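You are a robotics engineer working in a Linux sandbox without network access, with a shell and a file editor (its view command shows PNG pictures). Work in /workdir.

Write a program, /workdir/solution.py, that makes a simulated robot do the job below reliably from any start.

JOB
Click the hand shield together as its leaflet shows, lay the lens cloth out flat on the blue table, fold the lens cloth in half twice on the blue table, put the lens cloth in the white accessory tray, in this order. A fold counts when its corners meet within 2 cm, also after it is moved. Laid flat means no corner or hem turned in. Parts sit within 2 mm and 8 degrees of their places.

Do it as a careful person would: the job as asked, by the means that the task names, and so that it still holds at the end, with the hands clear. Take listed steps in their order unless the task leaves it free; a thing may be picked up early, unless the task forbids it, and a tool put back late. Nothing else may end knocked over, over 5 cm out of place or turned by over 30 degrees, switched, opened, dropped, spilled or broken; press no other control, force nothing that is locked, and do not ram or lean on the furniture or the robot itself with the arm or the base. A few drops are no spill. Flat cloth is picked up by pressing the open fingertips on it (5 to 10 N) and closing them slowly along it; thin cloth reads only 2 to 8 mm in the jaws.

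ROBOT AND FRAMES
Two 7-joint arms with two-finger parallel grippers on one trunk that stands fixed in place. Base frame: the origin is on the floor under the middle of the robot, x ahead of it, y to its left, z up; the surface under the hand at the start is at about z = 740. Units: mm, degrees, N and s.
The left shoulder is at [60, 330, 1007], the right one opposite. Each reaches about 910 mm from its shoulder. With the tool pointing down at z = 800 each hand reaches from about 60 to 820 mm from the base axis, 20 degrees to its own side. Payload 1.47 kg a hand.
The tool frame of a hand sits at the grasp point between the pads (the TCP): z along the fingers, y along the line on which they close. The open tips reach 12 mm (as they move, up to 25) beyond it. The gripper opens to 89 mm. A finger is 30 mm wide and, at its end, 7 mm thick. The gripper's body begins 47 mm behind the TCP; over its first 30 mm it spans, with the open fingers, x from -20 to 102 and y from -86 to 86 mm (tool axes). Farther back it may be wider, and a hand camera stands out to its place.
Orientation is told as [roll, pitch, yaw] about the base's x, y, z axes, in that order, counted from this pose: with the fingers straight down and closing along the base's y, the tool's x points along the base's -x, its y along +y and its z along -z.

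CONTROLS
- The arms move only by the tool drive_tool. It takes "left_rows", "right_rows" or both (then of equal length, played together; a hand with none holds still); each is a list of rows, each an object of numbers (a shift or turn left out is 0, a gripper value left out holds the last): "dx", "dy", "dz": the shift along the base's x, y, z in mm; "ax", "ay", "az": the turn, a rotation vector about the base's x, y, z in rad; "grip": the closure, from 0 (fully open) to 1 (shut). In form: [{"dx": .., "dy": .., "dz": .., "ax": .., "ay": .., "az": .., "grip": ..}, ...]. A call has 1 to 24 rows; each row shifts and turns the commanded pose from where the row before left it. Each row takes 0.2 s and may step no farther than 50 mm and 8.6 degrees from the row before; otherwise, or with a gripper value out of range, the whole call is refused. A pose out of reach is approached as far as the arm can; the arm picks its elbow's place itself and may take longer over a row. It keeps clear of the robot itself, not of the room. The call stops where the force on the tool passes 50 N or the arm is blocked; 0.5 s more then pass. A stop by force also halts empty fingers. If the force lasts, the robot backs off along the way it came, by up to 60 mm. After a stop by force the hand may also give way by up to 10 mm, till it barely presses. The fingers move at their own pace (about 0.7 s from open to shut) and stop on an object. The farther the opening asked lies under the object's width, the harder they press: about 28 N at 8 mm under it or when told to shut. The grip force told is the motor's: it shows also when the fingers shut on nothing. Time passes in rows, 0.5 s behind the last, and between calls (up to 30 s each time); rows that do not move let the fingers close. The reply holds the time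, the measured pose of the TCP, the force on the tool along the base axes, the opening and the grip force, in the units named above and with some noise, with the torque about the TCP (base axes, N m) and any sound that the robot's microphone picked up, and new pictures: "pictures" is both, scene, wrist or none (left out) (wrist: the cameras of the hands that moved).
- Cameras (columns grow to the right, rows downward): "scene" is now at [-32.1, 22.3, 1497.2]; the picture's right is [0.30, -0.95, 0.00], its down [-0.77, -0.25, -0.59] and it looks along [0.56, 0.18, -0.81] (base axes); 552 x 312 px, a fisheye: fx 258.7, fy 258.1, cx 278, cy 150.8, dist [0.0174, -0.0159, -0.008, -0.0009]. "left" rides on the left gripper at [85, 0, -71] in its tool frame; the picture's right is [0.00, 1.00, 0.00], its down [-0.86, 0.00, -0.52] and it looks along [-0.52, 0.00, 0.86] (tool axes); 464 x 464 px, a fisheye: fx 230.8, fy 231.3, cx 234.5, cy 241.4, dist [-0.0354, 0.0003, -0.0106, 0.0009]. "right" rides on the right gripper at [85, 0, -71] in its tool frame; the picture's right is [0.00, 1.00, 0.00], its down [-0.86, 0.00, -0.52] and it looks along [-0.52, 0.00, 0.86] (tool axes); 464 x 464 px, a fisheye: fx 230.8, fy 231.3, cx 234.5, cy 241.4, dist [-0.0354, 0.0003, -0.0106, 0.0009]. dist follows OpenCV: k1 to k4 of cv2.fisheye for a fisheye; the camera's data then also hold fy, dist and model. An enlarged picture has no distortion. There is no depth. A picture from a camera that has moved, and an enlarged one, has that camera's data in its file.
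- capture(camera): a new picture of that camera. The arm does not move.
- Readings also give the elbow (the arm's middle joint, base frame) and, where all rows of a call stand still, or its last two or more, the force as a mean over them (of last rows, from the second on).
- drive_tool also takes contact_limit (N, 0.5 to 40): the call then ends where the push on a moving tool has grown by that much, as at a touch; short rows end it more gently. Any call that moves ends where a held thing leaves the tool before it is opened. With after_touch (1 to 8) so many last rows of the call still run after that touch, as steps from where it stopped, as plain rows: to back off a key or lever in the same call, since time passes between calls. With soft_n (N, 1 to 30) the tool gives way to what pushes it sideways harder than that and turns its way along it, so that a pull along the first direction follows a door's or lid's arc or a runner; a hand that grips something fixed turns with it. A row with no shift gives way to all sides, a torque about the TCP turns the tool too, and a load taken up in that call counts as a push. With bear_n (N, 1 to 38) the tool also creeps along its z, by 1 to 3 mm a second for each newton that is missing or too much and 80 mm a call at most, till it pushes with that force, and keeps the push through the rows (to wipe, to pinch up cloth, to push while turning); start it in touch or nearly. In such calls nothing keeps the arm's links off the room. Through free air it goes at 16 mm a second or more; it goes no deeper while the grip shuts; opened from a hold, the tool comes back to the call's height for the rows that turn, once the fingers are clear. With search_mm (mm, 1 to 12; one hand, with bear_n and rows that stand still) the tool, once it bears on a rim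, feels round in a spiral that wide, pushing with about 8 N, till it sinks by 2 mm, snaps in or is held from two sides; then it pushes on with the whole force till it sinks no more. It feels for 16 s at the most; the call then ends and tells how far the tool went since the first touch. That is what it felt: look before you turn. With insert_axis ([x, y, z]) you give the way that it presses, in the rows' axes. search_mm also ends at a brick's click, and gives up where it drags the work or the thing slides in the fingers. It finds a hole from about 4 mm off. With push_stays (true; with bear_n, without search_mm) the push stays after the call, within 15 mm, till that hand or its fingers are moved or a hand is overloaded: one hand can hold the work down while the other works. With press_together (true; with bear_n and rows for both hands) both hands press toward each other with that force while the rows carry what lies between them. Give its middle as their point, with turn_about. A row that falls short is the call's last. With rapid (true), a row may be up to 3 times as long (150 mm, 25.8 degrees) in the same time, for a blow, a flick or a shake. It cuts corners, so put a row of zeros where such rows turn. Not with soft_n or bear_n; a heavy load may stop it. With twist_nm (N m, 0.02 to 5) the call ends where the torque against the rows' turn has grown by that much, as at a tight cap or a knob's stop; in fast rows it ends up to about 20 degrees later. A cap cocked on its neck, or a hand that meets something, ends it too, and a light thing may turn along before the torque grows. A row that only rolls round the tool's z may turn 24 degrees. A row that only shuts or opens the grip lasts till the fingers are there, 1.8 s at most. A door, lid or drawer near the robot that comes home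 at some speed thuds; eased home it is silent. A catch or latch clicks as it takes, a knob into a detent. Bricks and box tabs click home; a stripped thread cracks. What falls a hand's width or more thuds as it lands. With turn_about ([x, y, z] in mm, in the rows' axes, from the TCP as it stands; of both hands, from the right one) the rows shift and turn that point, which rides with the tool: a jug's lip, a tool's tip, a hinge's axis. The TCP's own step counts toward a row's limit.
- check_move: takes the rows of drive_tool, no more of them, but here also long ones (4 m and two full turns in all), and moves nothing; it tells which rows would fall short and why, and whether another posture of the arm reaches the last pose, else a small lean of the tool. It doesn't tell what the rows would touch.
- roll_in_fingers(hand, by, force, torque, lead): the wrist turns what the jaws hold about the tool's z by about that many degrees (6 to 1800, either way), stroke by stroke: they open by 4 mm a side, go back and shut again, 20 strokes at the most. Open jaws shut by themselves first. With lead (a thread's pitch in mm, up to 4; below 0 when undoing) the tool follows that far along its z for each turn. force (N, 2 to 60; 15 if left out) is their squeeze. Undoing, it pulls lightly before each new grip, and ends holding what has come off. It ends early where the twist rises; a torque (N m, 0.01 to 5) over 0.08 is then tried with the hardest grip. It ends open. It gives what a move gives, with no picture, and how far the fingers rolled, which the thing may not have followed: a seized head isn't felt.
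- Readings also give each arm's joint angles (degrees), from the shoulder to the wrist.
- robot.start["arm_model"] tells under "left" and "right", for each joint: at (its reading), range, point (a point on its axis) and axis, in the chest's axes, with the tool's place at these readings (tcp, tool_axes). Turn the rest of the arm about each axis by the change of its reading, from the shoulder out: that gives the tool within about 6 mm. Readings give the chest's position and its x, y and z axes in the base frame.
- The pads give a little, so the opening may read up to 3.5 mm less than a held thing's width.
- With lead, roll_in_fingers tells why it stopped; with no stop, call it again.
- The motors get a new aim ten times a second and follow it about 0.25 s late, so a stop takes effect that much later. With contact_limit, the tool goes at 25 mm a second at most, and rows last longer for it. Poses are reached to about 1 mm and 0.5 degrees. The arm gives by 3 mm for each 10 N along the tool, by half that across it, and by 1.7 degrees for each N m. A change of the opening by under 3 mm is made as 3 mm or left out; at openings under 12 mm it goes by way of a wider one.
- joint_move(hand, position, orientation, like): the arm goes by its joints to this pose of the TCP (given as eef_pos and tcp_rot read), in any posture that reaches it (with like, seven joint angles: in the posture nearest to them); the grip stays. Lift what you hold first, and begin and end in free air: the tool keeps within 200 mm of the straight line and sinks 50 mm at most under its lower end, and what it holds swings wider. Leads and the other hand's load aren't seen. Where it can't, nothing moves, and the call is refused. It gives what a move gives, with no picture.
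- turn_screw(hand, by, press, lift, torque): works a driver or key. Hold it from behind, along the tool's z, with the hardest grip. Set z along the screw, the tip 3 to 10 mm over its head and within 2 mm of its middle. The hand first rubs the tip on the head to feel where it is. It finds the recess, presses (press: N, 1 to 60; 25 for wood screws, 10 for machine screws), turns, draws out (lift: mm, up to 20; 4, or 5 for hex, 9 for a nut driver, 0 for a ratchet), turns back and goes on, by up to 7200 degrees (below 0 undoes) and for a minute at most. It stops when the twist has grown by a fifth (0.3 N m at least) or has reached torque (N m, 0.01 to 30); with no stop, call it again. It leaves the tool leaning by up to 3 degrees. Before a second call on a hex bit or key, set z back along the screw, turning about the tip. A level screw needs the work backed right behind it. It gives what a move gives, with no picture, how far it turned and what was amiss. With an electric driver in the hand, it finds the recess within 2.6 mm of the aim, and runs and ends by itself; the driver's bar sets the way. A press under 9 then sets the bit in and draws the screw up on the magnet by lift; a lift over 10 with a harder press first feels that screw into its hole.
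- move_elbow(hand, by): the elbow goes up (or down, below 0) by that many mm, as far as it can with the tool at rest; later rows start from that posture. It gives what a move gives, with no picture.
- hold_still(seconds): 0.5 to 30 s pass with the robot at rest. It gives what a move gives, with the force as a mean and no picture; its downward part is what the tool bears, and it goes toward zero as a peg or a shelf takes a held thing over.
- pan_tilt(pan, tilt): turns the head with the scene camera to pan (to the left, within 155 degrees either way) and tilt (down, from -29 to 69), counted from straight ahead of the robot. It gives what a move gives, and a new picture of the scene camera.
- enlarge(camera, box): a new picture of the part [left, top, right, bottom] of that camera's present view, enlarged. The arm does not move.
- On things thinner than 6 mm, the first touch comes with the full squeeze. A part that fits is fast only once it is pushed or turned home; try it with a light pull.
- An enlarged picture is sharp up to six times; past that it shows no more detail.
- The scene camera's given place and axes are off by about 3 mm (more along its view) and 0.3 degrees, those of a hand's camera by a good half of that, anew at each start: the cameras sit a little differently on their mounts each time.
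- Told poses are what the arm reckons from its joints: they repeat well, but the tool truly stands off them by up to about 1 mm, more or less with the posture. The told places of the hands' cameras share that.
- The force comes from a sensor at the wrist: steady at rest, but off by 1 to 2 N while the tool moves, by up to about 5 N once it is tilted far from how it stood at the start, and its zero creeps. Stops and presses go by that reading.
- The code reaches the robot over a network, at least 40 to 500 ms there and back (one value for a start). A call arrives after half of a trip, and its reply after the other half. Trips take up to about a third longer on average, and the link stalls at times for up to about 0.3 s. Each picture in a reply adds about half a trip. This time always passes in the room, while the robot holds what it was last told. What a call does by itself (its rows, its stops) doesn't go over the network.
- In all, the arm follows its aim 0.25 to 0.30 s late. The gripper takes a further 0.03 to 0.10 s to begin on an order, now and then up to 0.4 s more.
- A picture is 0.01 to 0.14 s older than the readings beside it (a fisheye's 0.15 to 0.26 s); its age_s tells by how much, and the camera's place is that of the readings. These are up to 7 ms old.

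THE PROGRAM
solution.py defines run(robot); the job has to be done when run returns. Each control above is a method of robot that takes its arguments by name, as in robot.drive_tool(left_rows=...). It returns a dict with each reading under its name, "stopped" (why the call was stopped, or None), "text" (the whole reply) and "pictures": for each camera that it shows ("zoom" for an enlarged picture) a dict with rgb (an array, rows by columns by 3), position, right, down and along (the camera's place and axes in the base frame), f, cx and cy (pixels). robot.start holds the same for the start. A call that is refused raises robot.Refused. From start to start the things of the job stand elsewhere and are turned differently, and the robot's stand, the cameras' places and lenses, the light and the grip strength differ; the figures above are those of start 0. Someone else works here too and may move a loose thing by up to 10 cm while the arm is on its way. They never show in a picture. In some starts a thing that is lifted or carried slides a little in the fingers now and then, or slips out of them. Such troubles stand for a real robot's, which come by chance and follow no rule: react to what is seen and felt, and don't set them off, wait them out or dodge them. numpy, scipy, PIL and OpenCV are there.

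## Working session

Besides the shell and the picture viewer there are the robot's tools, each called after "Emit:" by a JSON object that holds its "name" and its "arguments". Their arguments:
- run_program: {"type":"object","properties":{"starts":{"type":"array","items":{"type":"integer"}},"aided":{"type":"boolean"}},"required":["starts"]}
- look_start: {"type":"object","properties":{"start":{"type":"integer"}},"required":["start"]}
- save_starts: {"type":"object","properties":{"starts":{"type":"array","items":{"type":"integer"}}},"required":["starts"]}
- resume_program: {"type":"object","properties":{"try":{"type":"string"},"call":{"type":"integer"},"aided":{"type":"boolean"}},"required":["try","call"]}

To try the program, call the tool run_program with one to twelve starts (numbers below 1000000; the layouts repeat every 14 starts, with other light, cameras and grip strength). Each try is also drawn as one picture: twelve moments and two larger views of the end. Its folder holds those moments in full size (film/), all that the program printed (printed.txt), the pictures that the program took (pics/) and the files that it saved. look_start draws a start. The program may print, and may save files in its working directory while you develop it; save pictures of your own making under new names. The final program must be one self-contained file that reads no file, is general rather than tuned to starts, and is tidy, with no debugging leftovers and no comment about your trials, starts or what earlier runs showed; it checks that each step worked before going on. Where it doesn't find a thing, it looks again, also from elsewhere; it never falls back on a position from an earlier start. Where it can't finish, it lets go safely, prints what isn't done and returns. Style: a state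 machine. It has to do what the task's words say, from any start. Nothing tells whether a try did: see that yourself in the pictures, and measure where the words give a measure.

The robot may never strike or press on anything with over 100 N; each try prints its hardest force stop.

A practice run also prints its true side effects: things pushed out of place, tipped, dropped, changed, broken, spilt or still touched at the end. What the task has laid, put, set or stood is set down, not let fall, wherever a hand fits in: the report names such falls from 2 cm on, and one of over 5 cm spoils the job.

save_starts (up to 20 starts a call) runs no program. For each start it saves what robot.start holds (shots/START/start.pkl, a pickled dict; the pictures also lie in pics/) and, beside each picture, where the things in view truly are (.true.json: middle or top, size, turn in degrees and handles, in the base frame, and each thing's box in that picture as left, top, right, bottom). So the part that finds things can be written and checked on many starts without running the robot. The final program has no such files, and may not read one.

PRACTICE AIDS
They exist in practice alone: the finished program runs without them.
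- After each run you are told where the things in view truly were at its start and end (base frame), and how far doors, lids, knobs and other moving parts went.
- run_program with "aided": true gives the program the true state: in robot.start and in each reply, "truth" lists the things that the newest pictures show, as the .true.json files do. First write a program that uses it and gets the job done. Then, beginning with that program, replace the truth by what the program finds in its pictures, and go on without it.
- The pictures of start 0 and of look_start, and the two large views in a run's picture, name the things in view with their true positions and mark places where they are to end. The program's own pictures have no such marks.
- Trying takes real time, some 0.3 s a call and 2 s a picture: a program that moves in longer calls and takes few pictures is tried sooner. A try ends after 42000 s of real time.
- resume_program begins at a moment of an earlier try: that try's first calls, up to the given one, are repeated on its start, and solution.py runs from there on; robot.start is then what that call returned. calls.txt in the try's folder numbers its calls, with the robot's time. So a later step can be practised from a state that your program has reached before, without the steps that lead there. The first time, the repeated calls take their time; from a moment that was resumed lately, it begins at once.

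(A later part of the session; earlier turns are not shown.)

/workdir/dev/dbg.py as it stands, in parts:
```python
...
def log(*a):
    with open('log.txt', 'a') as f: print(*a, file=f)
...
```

View /workdir/pics/m.png

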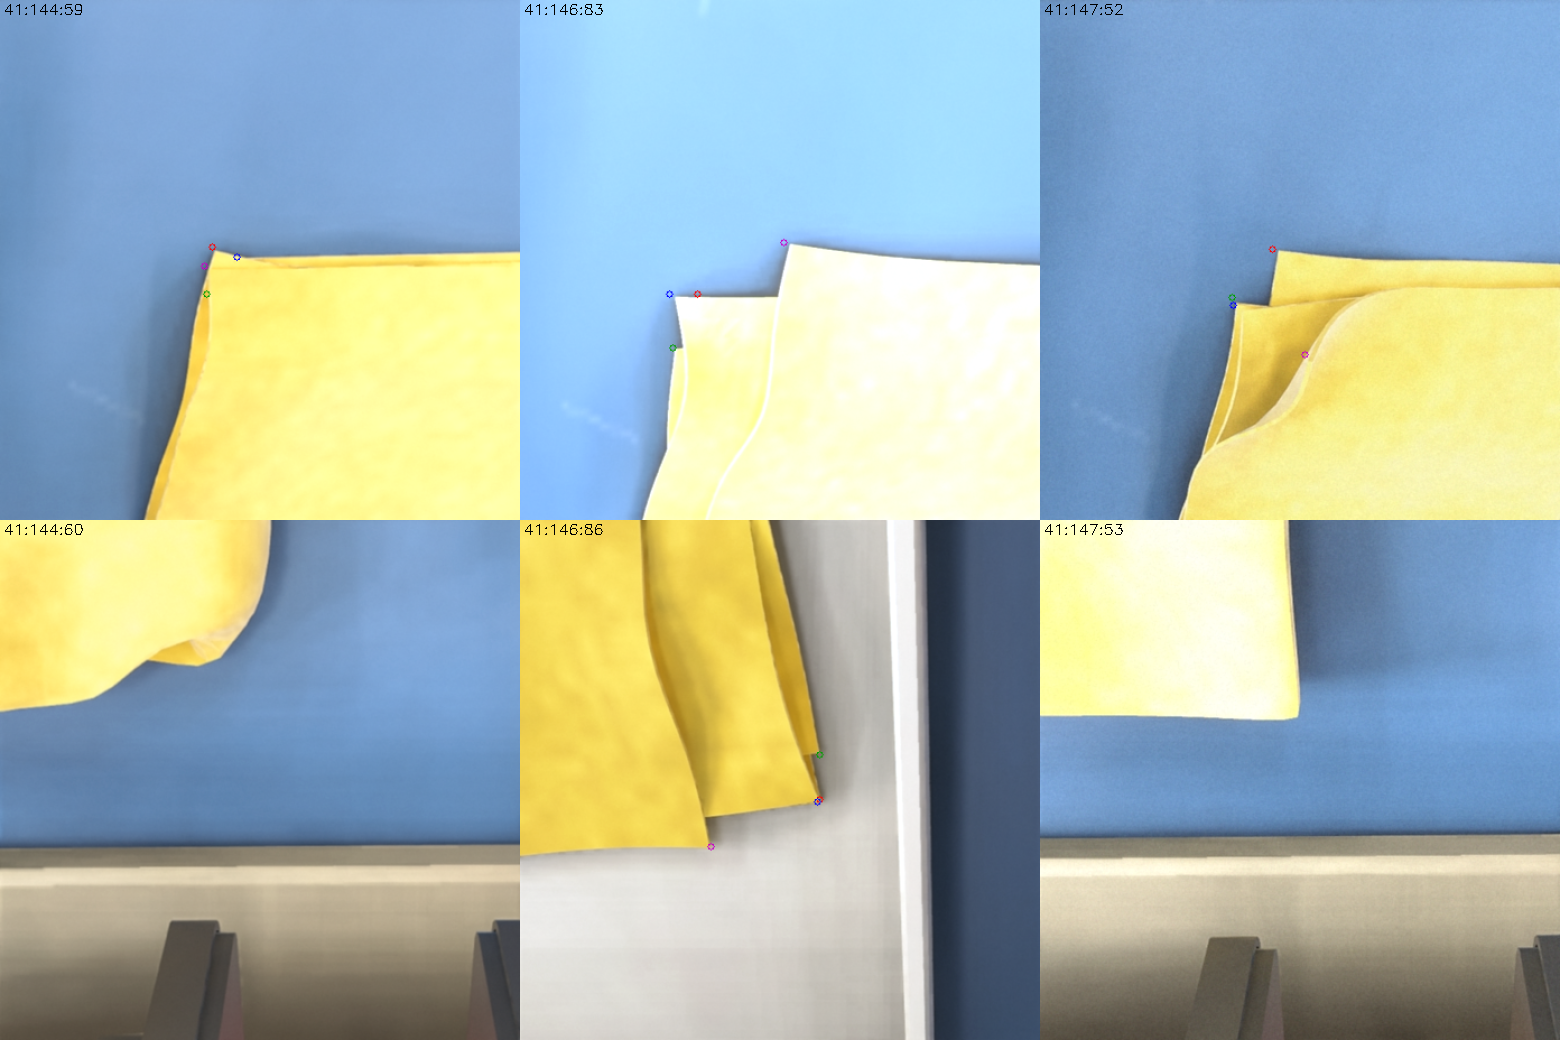

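```bash
cd /workdir/dev; cat > v46.py <<'E'
import sys, glob, re, json, numpy as np
for run in sys.argv[1:]:
  for d in sorted(glob.glob('/workdir/runs/%03d_start*' % int(run))):
    L = [l for l in open(d + '/log.txt') if not re.match(r't[-\d]', l)]
    st = None; K = None; prev = ''
    for l in L:
        if l.startswith('=='):
            s = l.split()[1]
            if s in ('SPREAD_CLOTH', 'LAY_BACK', 'TURN_CLOTH'): st = s; n = 0
            elif s not in ('JUDGE_CLOTH', 'SLIDE_CLOTH'): st = None
            cur = s
        elif l.startswith('  pic') and 'cloth [[' in l: K = np.array(json.loads(re.search(r'cloth (\[\[.*?\]\])', l)[1])); pic = l.split()[1][:3]
        elif l.startswith('  shape') and 'rect' in l and cur == 'JUDGE_CLOTH':
            R = np.array(json.loads(re.search(r'rect (\[\[.*?\]\])', l)[1]), float)
            dep, wid = np.linalg.norm(R[3] - R[0]), np.linalg.norm(R[1] - R[0])
            if wid < 215 or dep < 228: continue
            f, s = (R[3] - R[0]) / dep, (R[1] - R[0]) / wid
            P = np.c_[(K[:, :2] - R[0]) @ f, (K[:, :2] - R[0]) @ s]
            out = []
            for (a, b), (sa, sb) in zip(((0, 0), (0, wid), (dep, wid), (dep, 0)), ((1, 1), (1, -1), (-1, -1), (-1, 1))):
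                i = np.argmin(np.linalg.norm(P - [a, b], axis=1)); out.append('%3d,%3d' % (sa * (P[i, 0] - a), sb * (P[i, 1] - b)))
            if st: print(run, d[-3:], pic, '%-6s' % st[:4], '%s -> %dx%d' % (prev, dep, wid), ' NR', out[0], ' NL', out[1], ' FL', out[2], ' FR', out[3])
            prev = '%dx%d' % (dep, wid); st = None
E
python3 v46.py 38 39 40 41 > /tmp/t.txt; grep TURN /tmp/t.txt; grep SPRE /tmp/t.txt | sed 's/SPRE .*->/SPRE/'
```

```text
38 102 024 TURN   296x260 -> 290x290  NR   8,  3  NL   6, -3  FL  -4,  2  FR  -6,  8
38 105 039 TURN   294x263 -> 267x289  NR   1, -2  NL   4, -2  FL   5, 28  FR   7, -5
38 106 045 TURN   296x287 -> 279x296  NR   9,  7  NL   1, -3  FL -10, 22  FR  14, 23
38 107 026 TURN   238x236 -> 240x229  NR   2,  1  NL   5, 55  FL  51, 35  FR  33, -6
38 107 034 TURN   295x251 -> 268x257  NR  11, 28  NL   6,  9  FL -18,  0  FR  15, -5
38 110 043 TURN   297x261 -> 266x275  NR  29,  6  NL   3, -3  FL -19, 29  FR  25,-18
38 111 020 TURN   269x286 -> 263x242  NR   0, -6  NL   0, 35  FL  17,-10  FR  27,-11
38 111 028 TURN   294x231 -> 292x285  NR   6, -3  NL  12, -3  FL  -3, 17  FR  -2,  3
39 113 031 TURN   297x290 -> 269x288  NR   3,  2  NL   2,  4  FL -25,  3  FR  27,  6
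39 114 021 TURN   294x257 -> 289x302  NR   1,  9  NL   4,  0  FL   1,  2  FR  72, 97
39 117 030 TURN   296x260 -> 262x268  NR   7,  4  NL   1,  5  FL -31,  3  FR  16,-11
39 117 038 TURN   295x265 -> 257x260  NR  15, -7  NL  -5,  3  FL   9, 17  FR  30,-30
39 119 038 TURN   296x264 -> 271x258  NR   8, 20  NL  -2,  3  FL -17,  6  FR  38,-11
39 120 021 TURN   296x245 -> 289x291  NR   4, -5  NL   2,  1  FL   0,  7  FR   0, -5
39 121 027 TURN   296x266 -> 252x257  NR  12,  0  NL   6, -5  FL -43, -3  FR  14, 10
39 123 019 TURN   297x260 -> 238x291  NR   9, -5  NL   3,  0  FL   8, 14  FR  22,  5
40 128 032 TURN   296x257 -> 249x285  NR  10, -2  NL   0,  2  FL  15, -2  FR  35,  1
41 139 058 TURN   295x248 -> 232x261  NR  26, 22  NL  -6, 10  FL  18, -1  FR  70,-13
41 139 065 TURN   293x292 -> 271x265  NR   0,  2  NL  11, 31  FL  -6,-11  FR -18, -1
41 139 074 TURN   295x261 -> 284x288  NR   6,  0  NL   7,  4  FL   0,  7  FR  13,  9
41 140 074 TURN   295x261 -> 293x287  NR   4,  5  NL  10,  0  FL  -8,  4  FR  30,  7
41 140 087 TURN   280x290 -> 290x262  NR  -1, -1  NL   5, 27  FL   6,-10  FR  -2, -1
41 141 049 TURN   296x270 -> 266x272  NR  16,  3  NL  -5,  7  FL -17, -7  FR  47,  8
41 141 057 TURN   294x271 -> 256x283  NR   2, -7  NL   3, -3  FL   2, 51  FR   9,-17
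41 143 071 TURN   296x292 -> 263x286  NR   3, -4  NL   8, -5  FL  44, 25  FR  32,-15
41 143 080 TURN   295x289 -> 282x281  NR   8, -2  NL   6,  1  FL -14,  3  FR  18, 28
41 144 080 TURN   295x267 -> 258x263  NR  18, 34  NL   0,  6  FL  12, 21  FR  51,  7
41 144 088 TURN   269x260 -> 256x253  NR  16,  9  NL  -6, 25  FL  -3, 26  FR  -4, 10
41 145 084 TURN   298x261 -> 281x286  NR  11, -3  NL   5,  7  FL -10, -5  FR  23,  9
41 146 072 TURN   294x220 -> 268x289  NR   5, -2  NL   0,  0  FL -20, 13  FR -22,  7
41 147 042 TURN   296x248 -> 290x290  NR  22, 10  NL   3, -1  FL  -7,  5  FR   4,  1
38 100 034 SPRE 239x290  NR   0, -2  NL  19,  9  FL  80, 16  FR  47, -1
38 101 013 SPRE 252x293  NR   0,  0  NL   7,  0  FL  75, 12  FR  48, 16
38 101 042 SPRE 251x290  NR  -2,  0  NL  12,  0  FL  79, 18  FR  28,  0
38 102 016 SPRE 240x264  NR   0, 10  NL  11, 31  FL  48, 56  FR  30,  2
38 103 018 SPRE 286x236  NR  21, 43  NL  -6,  4  FL   2,  7  FR -17, 23
38 104 026 SPRE 262x279  NR  10, -9  NL   4, -5  FL  62, 23  FR  11,  9
38 105 032 SPRE 241x291  NR   8,  0  NL  -4,  2  FL  41, -5  FR  55, 29
38 106 015 SPRE 247x288  NR   7, -3  NL   5, -2  FL  57, 22  FR  31, -7
38 106 035 SPRE 280x264  NR  36,-17  NL   4, -6  FL -16, 16  FR   0, 41
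38 107 017 SPRE 237x238  NR   4, 40  NL   3, -1  FL  63, 18  FR  33, 43
38 108 012 SPRE 252x291  NR   1, -1  NL  18,  4  FL  48,  4  FR  36,  9
38 108 040 SPRE 244x285  NR   3,  3  NL  14, -7  FL  77, 25  FR  41, 13
38 110 035 SPRE 260x262  NR   3, -1  NL   5, 29  FL  83, 13  FR  34, 23
38 111 012 SPRE 289x291  NR   8, -4  NL  -4,  8  FL   3,  0  FR  71, 24
39 112 016 SPRE 255x283  NR  10, 10  NL   0,  8  FL  44, 15  FR  72,  5
39 113 012 SPRE 248x293  NR   3,  0  NL   0,  0  FL  65, 31  FR  45,  9
39 113 044 SPRE 249x290  NR  -1,  3  NL  11, -1  FL  82, 24  FR  39,  5
39 114 013 SPRE 259x247  NR  75, 85  NL   0, -1  FL  22,  6  FR   2, 22
39 114 048 SPRE 266x288  NR  -2,  2  NL  15, -3  FL  86, 27  FR  -7, 19
39 115 023 SPRE 259x285  NR  14,  4  NL   3, -5  FL  24, 12  FR   7, -3
39 116 016 SPRE 252x282  NR   1,  0  NL   5, -8  FL  64,  4  FR  28,  2
39 117 022 SPRE 238x262  NR   1,  3  NL   9, 24  FL  76, 31  FR  26, -5
39 118 015 SPRE 252x294  NR   3,  3  NL   2,  3  FL  76, 41  FR  32, -4
39 119 015 SPRE 251x289  NR   0,  0  NL  11, -2  FL  87, 59  FR  33,  0
39 120 014 SPRE 297x264  NR   1,  1  NL   9,-12  FL  14,  9  FR   3,  0
39 121 013 SPRE 254x293  NR   4,  8  NL   0,  0  FL  37,  3  FR  49, 11
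39 122 024 SPRE 295x247  NR   5, 44  NL   6, -4  FL   0,  6  FR  35, -1
39 123 011 SPRE 249x246  NR   6, 13  NL  13, -5  FL  64, 29  FR  10, 14
40 125 013 SPRE 253x288  NR   3,  5  NL  13, -7  FL  75, 35  FR   7, -6
40 125 037 SPRE 254x292  NR   6,  1  NL   4, -1  FL  43,  3  FR  41, 10
40 126 018 SPRE 251x292  NR  -5,  0  NL  -1,  3  FL  73, 11  FR  44,  1
40 127 012 SPRE 293x285  NR   0,  4  NL   5, -3  FL   0, 16  FR  32, 48
40 127 046 SPRE 268x292  NR   9,  1  NL   0,  0  FL   2,  1  FR  52, 18
40 128 025 SPRE 239x261  NR  19, 25  NL  -5,  5  FL  44, 17  FR  58,-14
40 129 013 SPRE 252x293  NR  -1,  5  NL   5, -1  FL  32,  4  FR  60, 10
40 129 037 SPRE 267x294  NR   1,  1  NL   0, -2  FL  22, 16  FR  33, 11
40 130 015 SPRE 253x291  NR   2,  3  NL   8,  0  FL  47, 26  FR  37, 10
40 130 040 SPRE 238x240  NR  29, 69  NL  -3,  9  FL  32, -3  FR  48, 14
40 132 014 SPRE 280x260  NR  26, -7  NL  -2,-12  FL -11, 22  FR  31, 58
40 132 042 SPRE 290x277  NR  -1, -5  NL  20, -9  FL  70, 18  FR  29, 23
40 133 022 SPRE 240x283  NR  12, 11  NL  -3,  9  FL  36, -5  FR  76, 12
40 134 023 SPRE 253x292  NR   5,  0  NL  10,  4  FL  60, 29  FR  38,  2
40 135 035 SPRE 244x295  NR   1,  2  NL   2,  3  FL  60, 29  FR  38,  5
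41 136 049 SPRE 294x257  NR  21, 17  NL   3, -1  FL   2,  3  FR  42,-18
41 138 066 SPRE 259x231  NR  22, 48  NL  -2, -1  FL  24,  7  FR -22, 29
41 138 089 SPRE 239x245  NR   1, 32  NL   0,  4  FL  73, 28  FR  63,  1
41 139 050 SPRE 241x251  NR  21, 55  NL  -3, 11  FL  55, 17  FR  26, 40
41 140 065 SPRE 255x263  NR   1,  0  NL   1, 29  FL  34, 22  FR  40, 11
41 141 041 SPRE 237x260  NR  15, 29  NL  -5, 13  FL  38,  3  FR  72, 19
41 141 082 SPRE 294x262  NR   3,  0  NL  31, 36  FL  95, 59  FR  18, 13
41 143 063 SPRE 246x221  NR  20,-12  NL   6, -2  FL  61, 32  FR  22,  0
41 144 048 SPRE 256x292  NR   7,  2  NL   6,  3  FL  39,  5  FR  50, 12
41 144 073 SPRE 284x248  NR  14, 16  NL  -2, -4  FL -10, 16  FR   0, 38
41 145 043 SPRE 264x286  NR  12,  8  NL   5, -1  FL  27,  9  FR  50,  6
41 145 075 SPRE 265x262  NR   8, -3  NL  10, 33  FL   7,-11  FR  32,  0
41 146 043 SPRE 251x293  NR  -1,  8  NL   3,  5  FL  40,  1  FR  51,  9
41 146 065 SPRE 263x222  NR   0, -5  NL -11, 49  FL  98, 87  FR  28,  3
41 147 035 SPRE 266x248  NR  -2,  2  NL  14, 52  FL  91, 23  FR  30, -2
```

```bash
grep LAY /tmp/t.txt
```

```text
38 100 039 LAY_   239x290 -> 298x290  NR  -3, -1  NL   4,  7  FL  10, -2  FR  10, -1
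38 101 017 LAY_   252x293 -> 298x293  NR  -3,  3  NL  -3,  2  FL   6,  0  FR   8,  4
38 101 021 LAY_   298x293 -> 299x293  NR   0,  0  NL  -2,  2  FL   7, -2  FR   8,  5
38 101 046 LAY_   251x290 -> 298x289  NR  -2,  3  NL  -5,  6  FL   9, -3  FR  12, -2
38 102 021 LAY_   242x260 -> 296x260  NR   1,  2  NL   0, 27  FL  26, 11  FR   3,  0
38 104 031 LAY_   264x281 -> 297x288  NR  -2,  0  NL  -1, -1  FL   6,  4  FR   8, -3
38 105 036 LAY_   241x291 -> 294x263  NR  -8,  6  NL  -2, 27  FL  12,-24  FR  21, 12
38 105 043 LAY_   267x289 -> 276x289  NR  -3,  1  NL  -2, -2  FL  46, 26  FR  46,  7
38 106 020 LAY_   249x287 -> 297x291  NR   1,  4  NL  -1,  2  FL   4,  0  FR   2, -1
38 106 041 LAY_   287x270 -> 296x287  NR   0,  2  NL   1,  0  FL   6, -2  FR  38,  7
38 107 030 LAY_   240x229 -> 295x251  NR  -4,  6  NL  11, 49  FL  25,-18  FR   6,  3
38 107 039 LAY_   285x262 -> 296x258  NR  -4, 27  NL   4,  8  FL   7,  0  FR  39, -3
38 108 016 LAY_   252x291 -> 296x291  NR  -2,  3  NL  -2,  0  FL   8, -5  FR   3,  2
38 110 040 LAY_   260x261 -> 297x261  NR   2,  0  NL   0, 27  FL  13, 41  FR  10,  2
38 111 017 LAY_   289x294 -> 269x286  NR  -4,  1  NL  -2,  0  FL  31,  2  FR -15, 22
38 111 025 LAY_   260x248 -> 294x231  NR   2, -5  NL  -5, 25  FL  33,-12  FR  37,  7
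38 111 032 LAY_   292x285 -> 295x286  NR   0,  1  NL  -4,  3  FL   7,  0  FR  35,  3
39 112 021 LAY_   253x285 -> 296x290  NR  -4,  2  NL   2,  4  FL   7,  5  FR   7, -5
39 112 026 LAY_   274x291 -> 298x291  NR  -2,  0  NL   1,  5  FL   9,  6  FR   7, -5
39 112 031 LAY_   275x294 -> 297x292  NR  -4,  0  NL   0,  5  FL   8,  6  FR   6, -4
39 112 036 LAY_   272x293 -> 297x290  NR  -5,  0  NL   0,  4  FL   9,  4  FR   8, -4
39 112 041 LAY_   276x294 -> 297x290  NR  -5, -1  NL   0,  4  FL   9,  4  FR   7, -5
39 113 016 LAY_   248x293 -> 297x291  NR  -3,  3  NL  -2, -1  FL   7, -4  FR   2,  0
39 113 021 LAY_   276x289 -> 295x288  NR  -4,  3  NL  -1, -2  FL   7, -3  FR   6, -1
39 113 027 LAY_   263x294 -> 297x290  NR  -5,  3  NL  -3, -1  FL  24, 13  FR   7,  0
39 114 018 LAY_   266x257 -> 294x257  NR  45, 99  NL -12,  7  FL  11,  0  FR   0,-11
39 114 053 LAY_   268x287 -> 296x293  NR   0,  9  NL  -2,  0  FL   3, -1  FR   5,  9
39 115 028 LAY_   255x286 -> 295x290  NR  -4,  4  NL  -5,  0  FL   8,  2  FR   8, -2
39 115 036 LAY_   279x295 -> 294x290  NR  -3,  2  NL  -3, -1  FL   7,  2  FR   5, -1
39 115 041 LAY_   268x291 -> 296x285  NR   2, -6  NL  -9,  1  FL  68, 20  FR   1,  6
39 116 020 LAY_   252x282 -> 297x291  NR   0,  2  NL  -3,  0  FL   9, -3  FR   4,  0
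39 116 026 LAY_   272x290 -> 296x288  NR  -2,  2  NL  -5,  3  FL   9, -5  FR   9,  0
39 116 030 LAY_   296x288 -> 295x291  NR  -4,  5  NL  -4,  1  FL   8, -4  FR   7,  1
39 116 035 LAY_   274x291 -> 295x290  NR  -1,  5  NL  -3,  2  FL   7, -3  FR   8, -1
39 116 040 LAY_   271x292 -> 295x288  NR   0,  3  NL  -2,  1  FL   7, -2  FR   9, -1
39 117 026 LAY_   238x262 -> 296x260  NR  -1,  4  NL   0, 24  FL  25,-18  FR   3, -5
39 117 035 LAY_   290x287 -> 295x265  NR   2,-26  NL   0,  3  FL   4, -1  FR  37,-22
39 117 042 LAY_   257x260 -> 267x288  NR   0,  3  NL  -5,  0  FL  23, 18  FR  28, -6
39 118 019 LAY_   252x294 -> 298x291  NR  -2,  4  NL  10,  8  FL   7,  1  FR   6, -1
39 118 024 LAY_   282x293 -> 298x288  NR  -4,  6  NL  10,  6  FL   9, -1  FR  10, -2
39 118 029 LAY_   269x288 -> 297x287  NR  -4,  4  NL   8,  4  FL  11,  0  FR  10, -4
39 118 034 LAY_   277x289 -> 297x287  NR  -5,  6  NL   7,  1  FL  10, -3  FR   9, -3
39 118 038 LAY_   297x287 -> 297x285  NR  -4,  4  NL   7,  3  FL  12, -2  FR  10, -5
39 118 042 LAY_   297x285 -> 298x287  NR  -4,  5  NL   8,  2  FL  11, -1  FR  10, -4
39 119 020 LAY_   252x288 -> 297x290  NR  -2,  3  NL  -2,  1  FL   5, -3  FR   4, -1
39 119 025 LAY_   270x293 -> 297x291  NR   1,  6  NL  -1,  0  FL   4, -3  FR   2,  0
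39 119 030 LAY_   274x294 -> 299x293  NR   2,  2  NL   0,  0  FL   6, -3  FR   1,  0
39 119 035 LAY_   278x294 -> 296x264  NR  -4,  8  NL  -2, 22  FL  17,-24  FR   7, -5
39 120 018 LAY_   297x264 -> 296x245  NR   2, -6  NL   5,-36  FL  83, -9  FR  -1,  5
39 120 028 LAY_   271x295 -> 295x288  NR  -3,  1  NL   0, -1  FL   8, -1  FR   9, -5
39 121 018 LAY_   241x291 -> 297x292  NR   0,  4  NL   3,  3  FL   4, -1  FR   0,  1
39 121 023 LAY_   281x295 -> 296x266  NR   3, -2  NL  -2,-17  FL  70, -6  FR  -3,  7
39 121 033 LAY_   289x290 -> 296x287  NR   0,  1  NL  -3, -3  FL   4, -3  FR  11, -4
39 121 037 LAY_   296x287 -> 296x287  NR  -1,  3  NL  -2,  0  FL   5, -3  FR  11, -4
39 121 041 LAY_   296x287 -> 298x291  NR   2,  1  NL   0,  0  FL   4, -1  FR  11, -1
39 123 016 LAY_   249x246 -> 297x260  NR  -3, 27  NL  -1,  1  FL   1, -1  FR  19, 37
39 123 024 LAY_   266x291 -> 269x291  NR   1,  2  NL  -5,  4  FL  36, 13  FR  32,  4
39 123 028 LAY_   269x291 -> 269x289  NR   0,  0  NL  -6,  2  FL  39,  9  FR  33,  3
39 123 032 LAY_   269x289 -> 269x290  NR   0,  2  NL  -4,  1  FL  38, 10  FR  32,  4
40 125 018 LAY_   253x288 -> 297x291  NR  -1,  1  NL   0,  1  FL   4, -4  FR   3, -1
40 125 043 LAY_   255x292 -> 296x291  NR   0,  1  NL   0, -1  FL   3, -3  FR   0,  3
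40 126 024 LAY_   253x292 -> 298x292  NR  -9,  6  NL -11,  1  FL  17,  0  FR  15, -1
40 128 029 LAY_   239x261 -> 296x257  NR  -4, 25  NL  -2, -1  FL   7, -2  FR  10, 26
40 128 038 LAY_   264x286 -> 295x288  NR   0,  3  NL  -2,  3  FL   7,  2  FR  35,  8
40 129 019 LAY_   255x291 -> 295x293  NR  -4,  3  NL  -3,  3  FL   5, -1  FR   6,  0
40 129 043 LAY_   266x294 -> 296x292  NR  -2,  5  NL  -5,  0  FL   7,  0  FR   6,  2
40 130 019 LAY_   253x291 -> 297x291  NR   0,  2  NL  -2,  2  FL   7, -2  FR   2,  1
40 132 019 LAY_   282x259 -> 297x291  NR  -3,  0  NL  -4,  1  FL   8,  0  FR   7, -2
40 132 048 LAY_   293x287 -> 297x291  NR  -1,  2  NL  -4,  1  FL   9,  2  FR  32, 19
40 133 027 LAY_   240x286 -> 297x293  NR   0,  0  NL  -2,  6  FL   3,  0  FR   5,  2
40 134 028 LAY_   253x292 -> 298x291  NR   3,  2  NL  -1,  4  FL   6,  0  FR   4,  0
40 135 039 LAY_   244x295 -> 298x295  NR   5,  3  NL   0,  1  FL  11,  2  FR   4,  2
41 136 053 LAY_   294x257 -> 299x239  NR  -5, 31  NL   3, -2  FL   6,  4  FR  17, 74
41 138 071 LAY_   262x230 -> 290x271  NR  14, 11  NL  -2,  9  FL  22, -6  FR  51, 22
41 138 094 LAY_   238x241 -> 295x287  NR   0, 11  NL  -2, -1  FL   1,  1  FR  12, -1
41 139 055 LAY_   241x251 -> 295x248  NR   0, 37  NL  -2,  5  FL   4,  2  FR   9, 21
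41 139 062 LAY_   232x261 -> 293x292  NR   2,  6  NL   6, -2  FL  57, 24  FR   5, -1
41 139 070 LAY_   282x267 -> 295x261  NR  -1,  1  NL   2, 28  FL  30,-22  FR   5, -3
41 140 070 LAY_   250x266 -> 295x261  NR  -4,  6  NL   0, 26  FL  15, 22  FR   5,  2
41 140 079 LAY_   289x293 -> 279x289  NR  -3,  0  NL  -5,  2  FL  18, -4  FR  44,  8
41 140 083 LAY_   279x289 -> 280x290  NR  -3,  3  NL  -1,  0  FL  38,  2  FR  41,  4
41 140 092 LAY_   287x267 -> 295x264  NR  -5,  5  NL   0, 27  FL   4,  7  FR   6, -5
41 141 046 LAY_   236x262 -> 296x270  NR   5, 28  NL  -6, 13  FL   6, -8  FR   7,-10
41 141 054 LAY_   273x290 -> 294x271  NR   1,-13  NL  -3,  0  FL   8, -4  FR  18,-13
41 141 061 LAY_   256x283 -> 283x285  NR   1, -3  NL  -8,  4  FL   3,  3  FR  54, 11
41 141 065 LAY_   283x285 -> 278x270  NR   7, -7  NL  -9,-10  FL  48, 40  FR  39, 11
41 141 087 LAY_   296x260 -> 298x284  NR  -6, 11  NL  28, 62  FL   0,  0  FR  22,  3
41 141 091 LAY_   298x284 -> 297x292  NR  -2,  7  NL   6, 11  FL   7,  1  FR  16,  7
41 143 067 LAY_   246x221 -> 296x292  NR   0,  1  NL   0,  1  FL   1,  1  FR  46, 50
41 143 076 LAY_   273x287 -> 295x289  NR  -1,  0  NL  -2, -1  FL  55, 43  FR   2, -5
41 144 053 LAY_   257x290 -> 298x290  NR  -1,  1  NL   0,  0  FL   6, -1  FR   5,  3
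41 144 077 LAY_   284x248 -> 295x267  NR   4, 24  NL  -8, 10  FL   7, -5  FR  45, 24
41 144 085 LAY_   267x262 -> 269x260  NR   4, 28  NL   0,  3  FL  33,  2  FR  22, 14
41 145 049 LAY_   262x290 -> 297x289  NR   0,  2  NL  -2,  0  FL   7, -3  FR   2, -1
41 145 080 LAY_   265x262 -> 298x261  NR   0,  0  NL   0, 26  FL  32, -3  FR   7,  1
41 145 089 LAY_   289x293 -> 297x291  NR   0,  3  NL   0,  1  FL   4, -5  FR   5,  0
41 146 048 LAY_   252x290 -> 295x289  NR  -5,  6  NL  -6,  0  FL   7, -2  FR   8,  0
41 146 069 LAY_   263x222 -> 294x220  NR   0, -8  NL   0, 46  FL   4, 71  FR   1,  1
41 146 077 LAY_   273x292 -> 296x291  NR  -3,  2  NL  -2,  0  FL  10,  2  FR   7, -4
41 147 039 LAY_   266x248 -> 296x248  NR  -2,  2  NL   5, 36  FL   1, 45  FR   6, -3
41 147 046 LAY_   290x290 -> 295x288  NR  -1,  3  NL   0, -2  FL   2,  1  FR  12, -1
```

```bash
cd /workdir; wc -l dev/core.py dev/vis.py dev/asm.py dev/cloth0.py dev/tray.py dev/cloth.py dev/top.py; cat dev/mk.sh
```

```text
  414 dev/core.py
  245 dev/vis.py
  387 dev/asm.py
  274 dev/cloth0.py
   94 dev/tray.py
  354 dev/cloth.py
  215 dev/top.py
 1983 total
#!/bin/bash
# mk.sh [dev files...] : whole program, then the dev hooks and drivers
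cd /workdir/dev; cat core.py vis.py asm.py cloth0.py tray.py cloth.py top.py "$@" > ../solution.py; python3 -m py_compile ../solution.py; date
```

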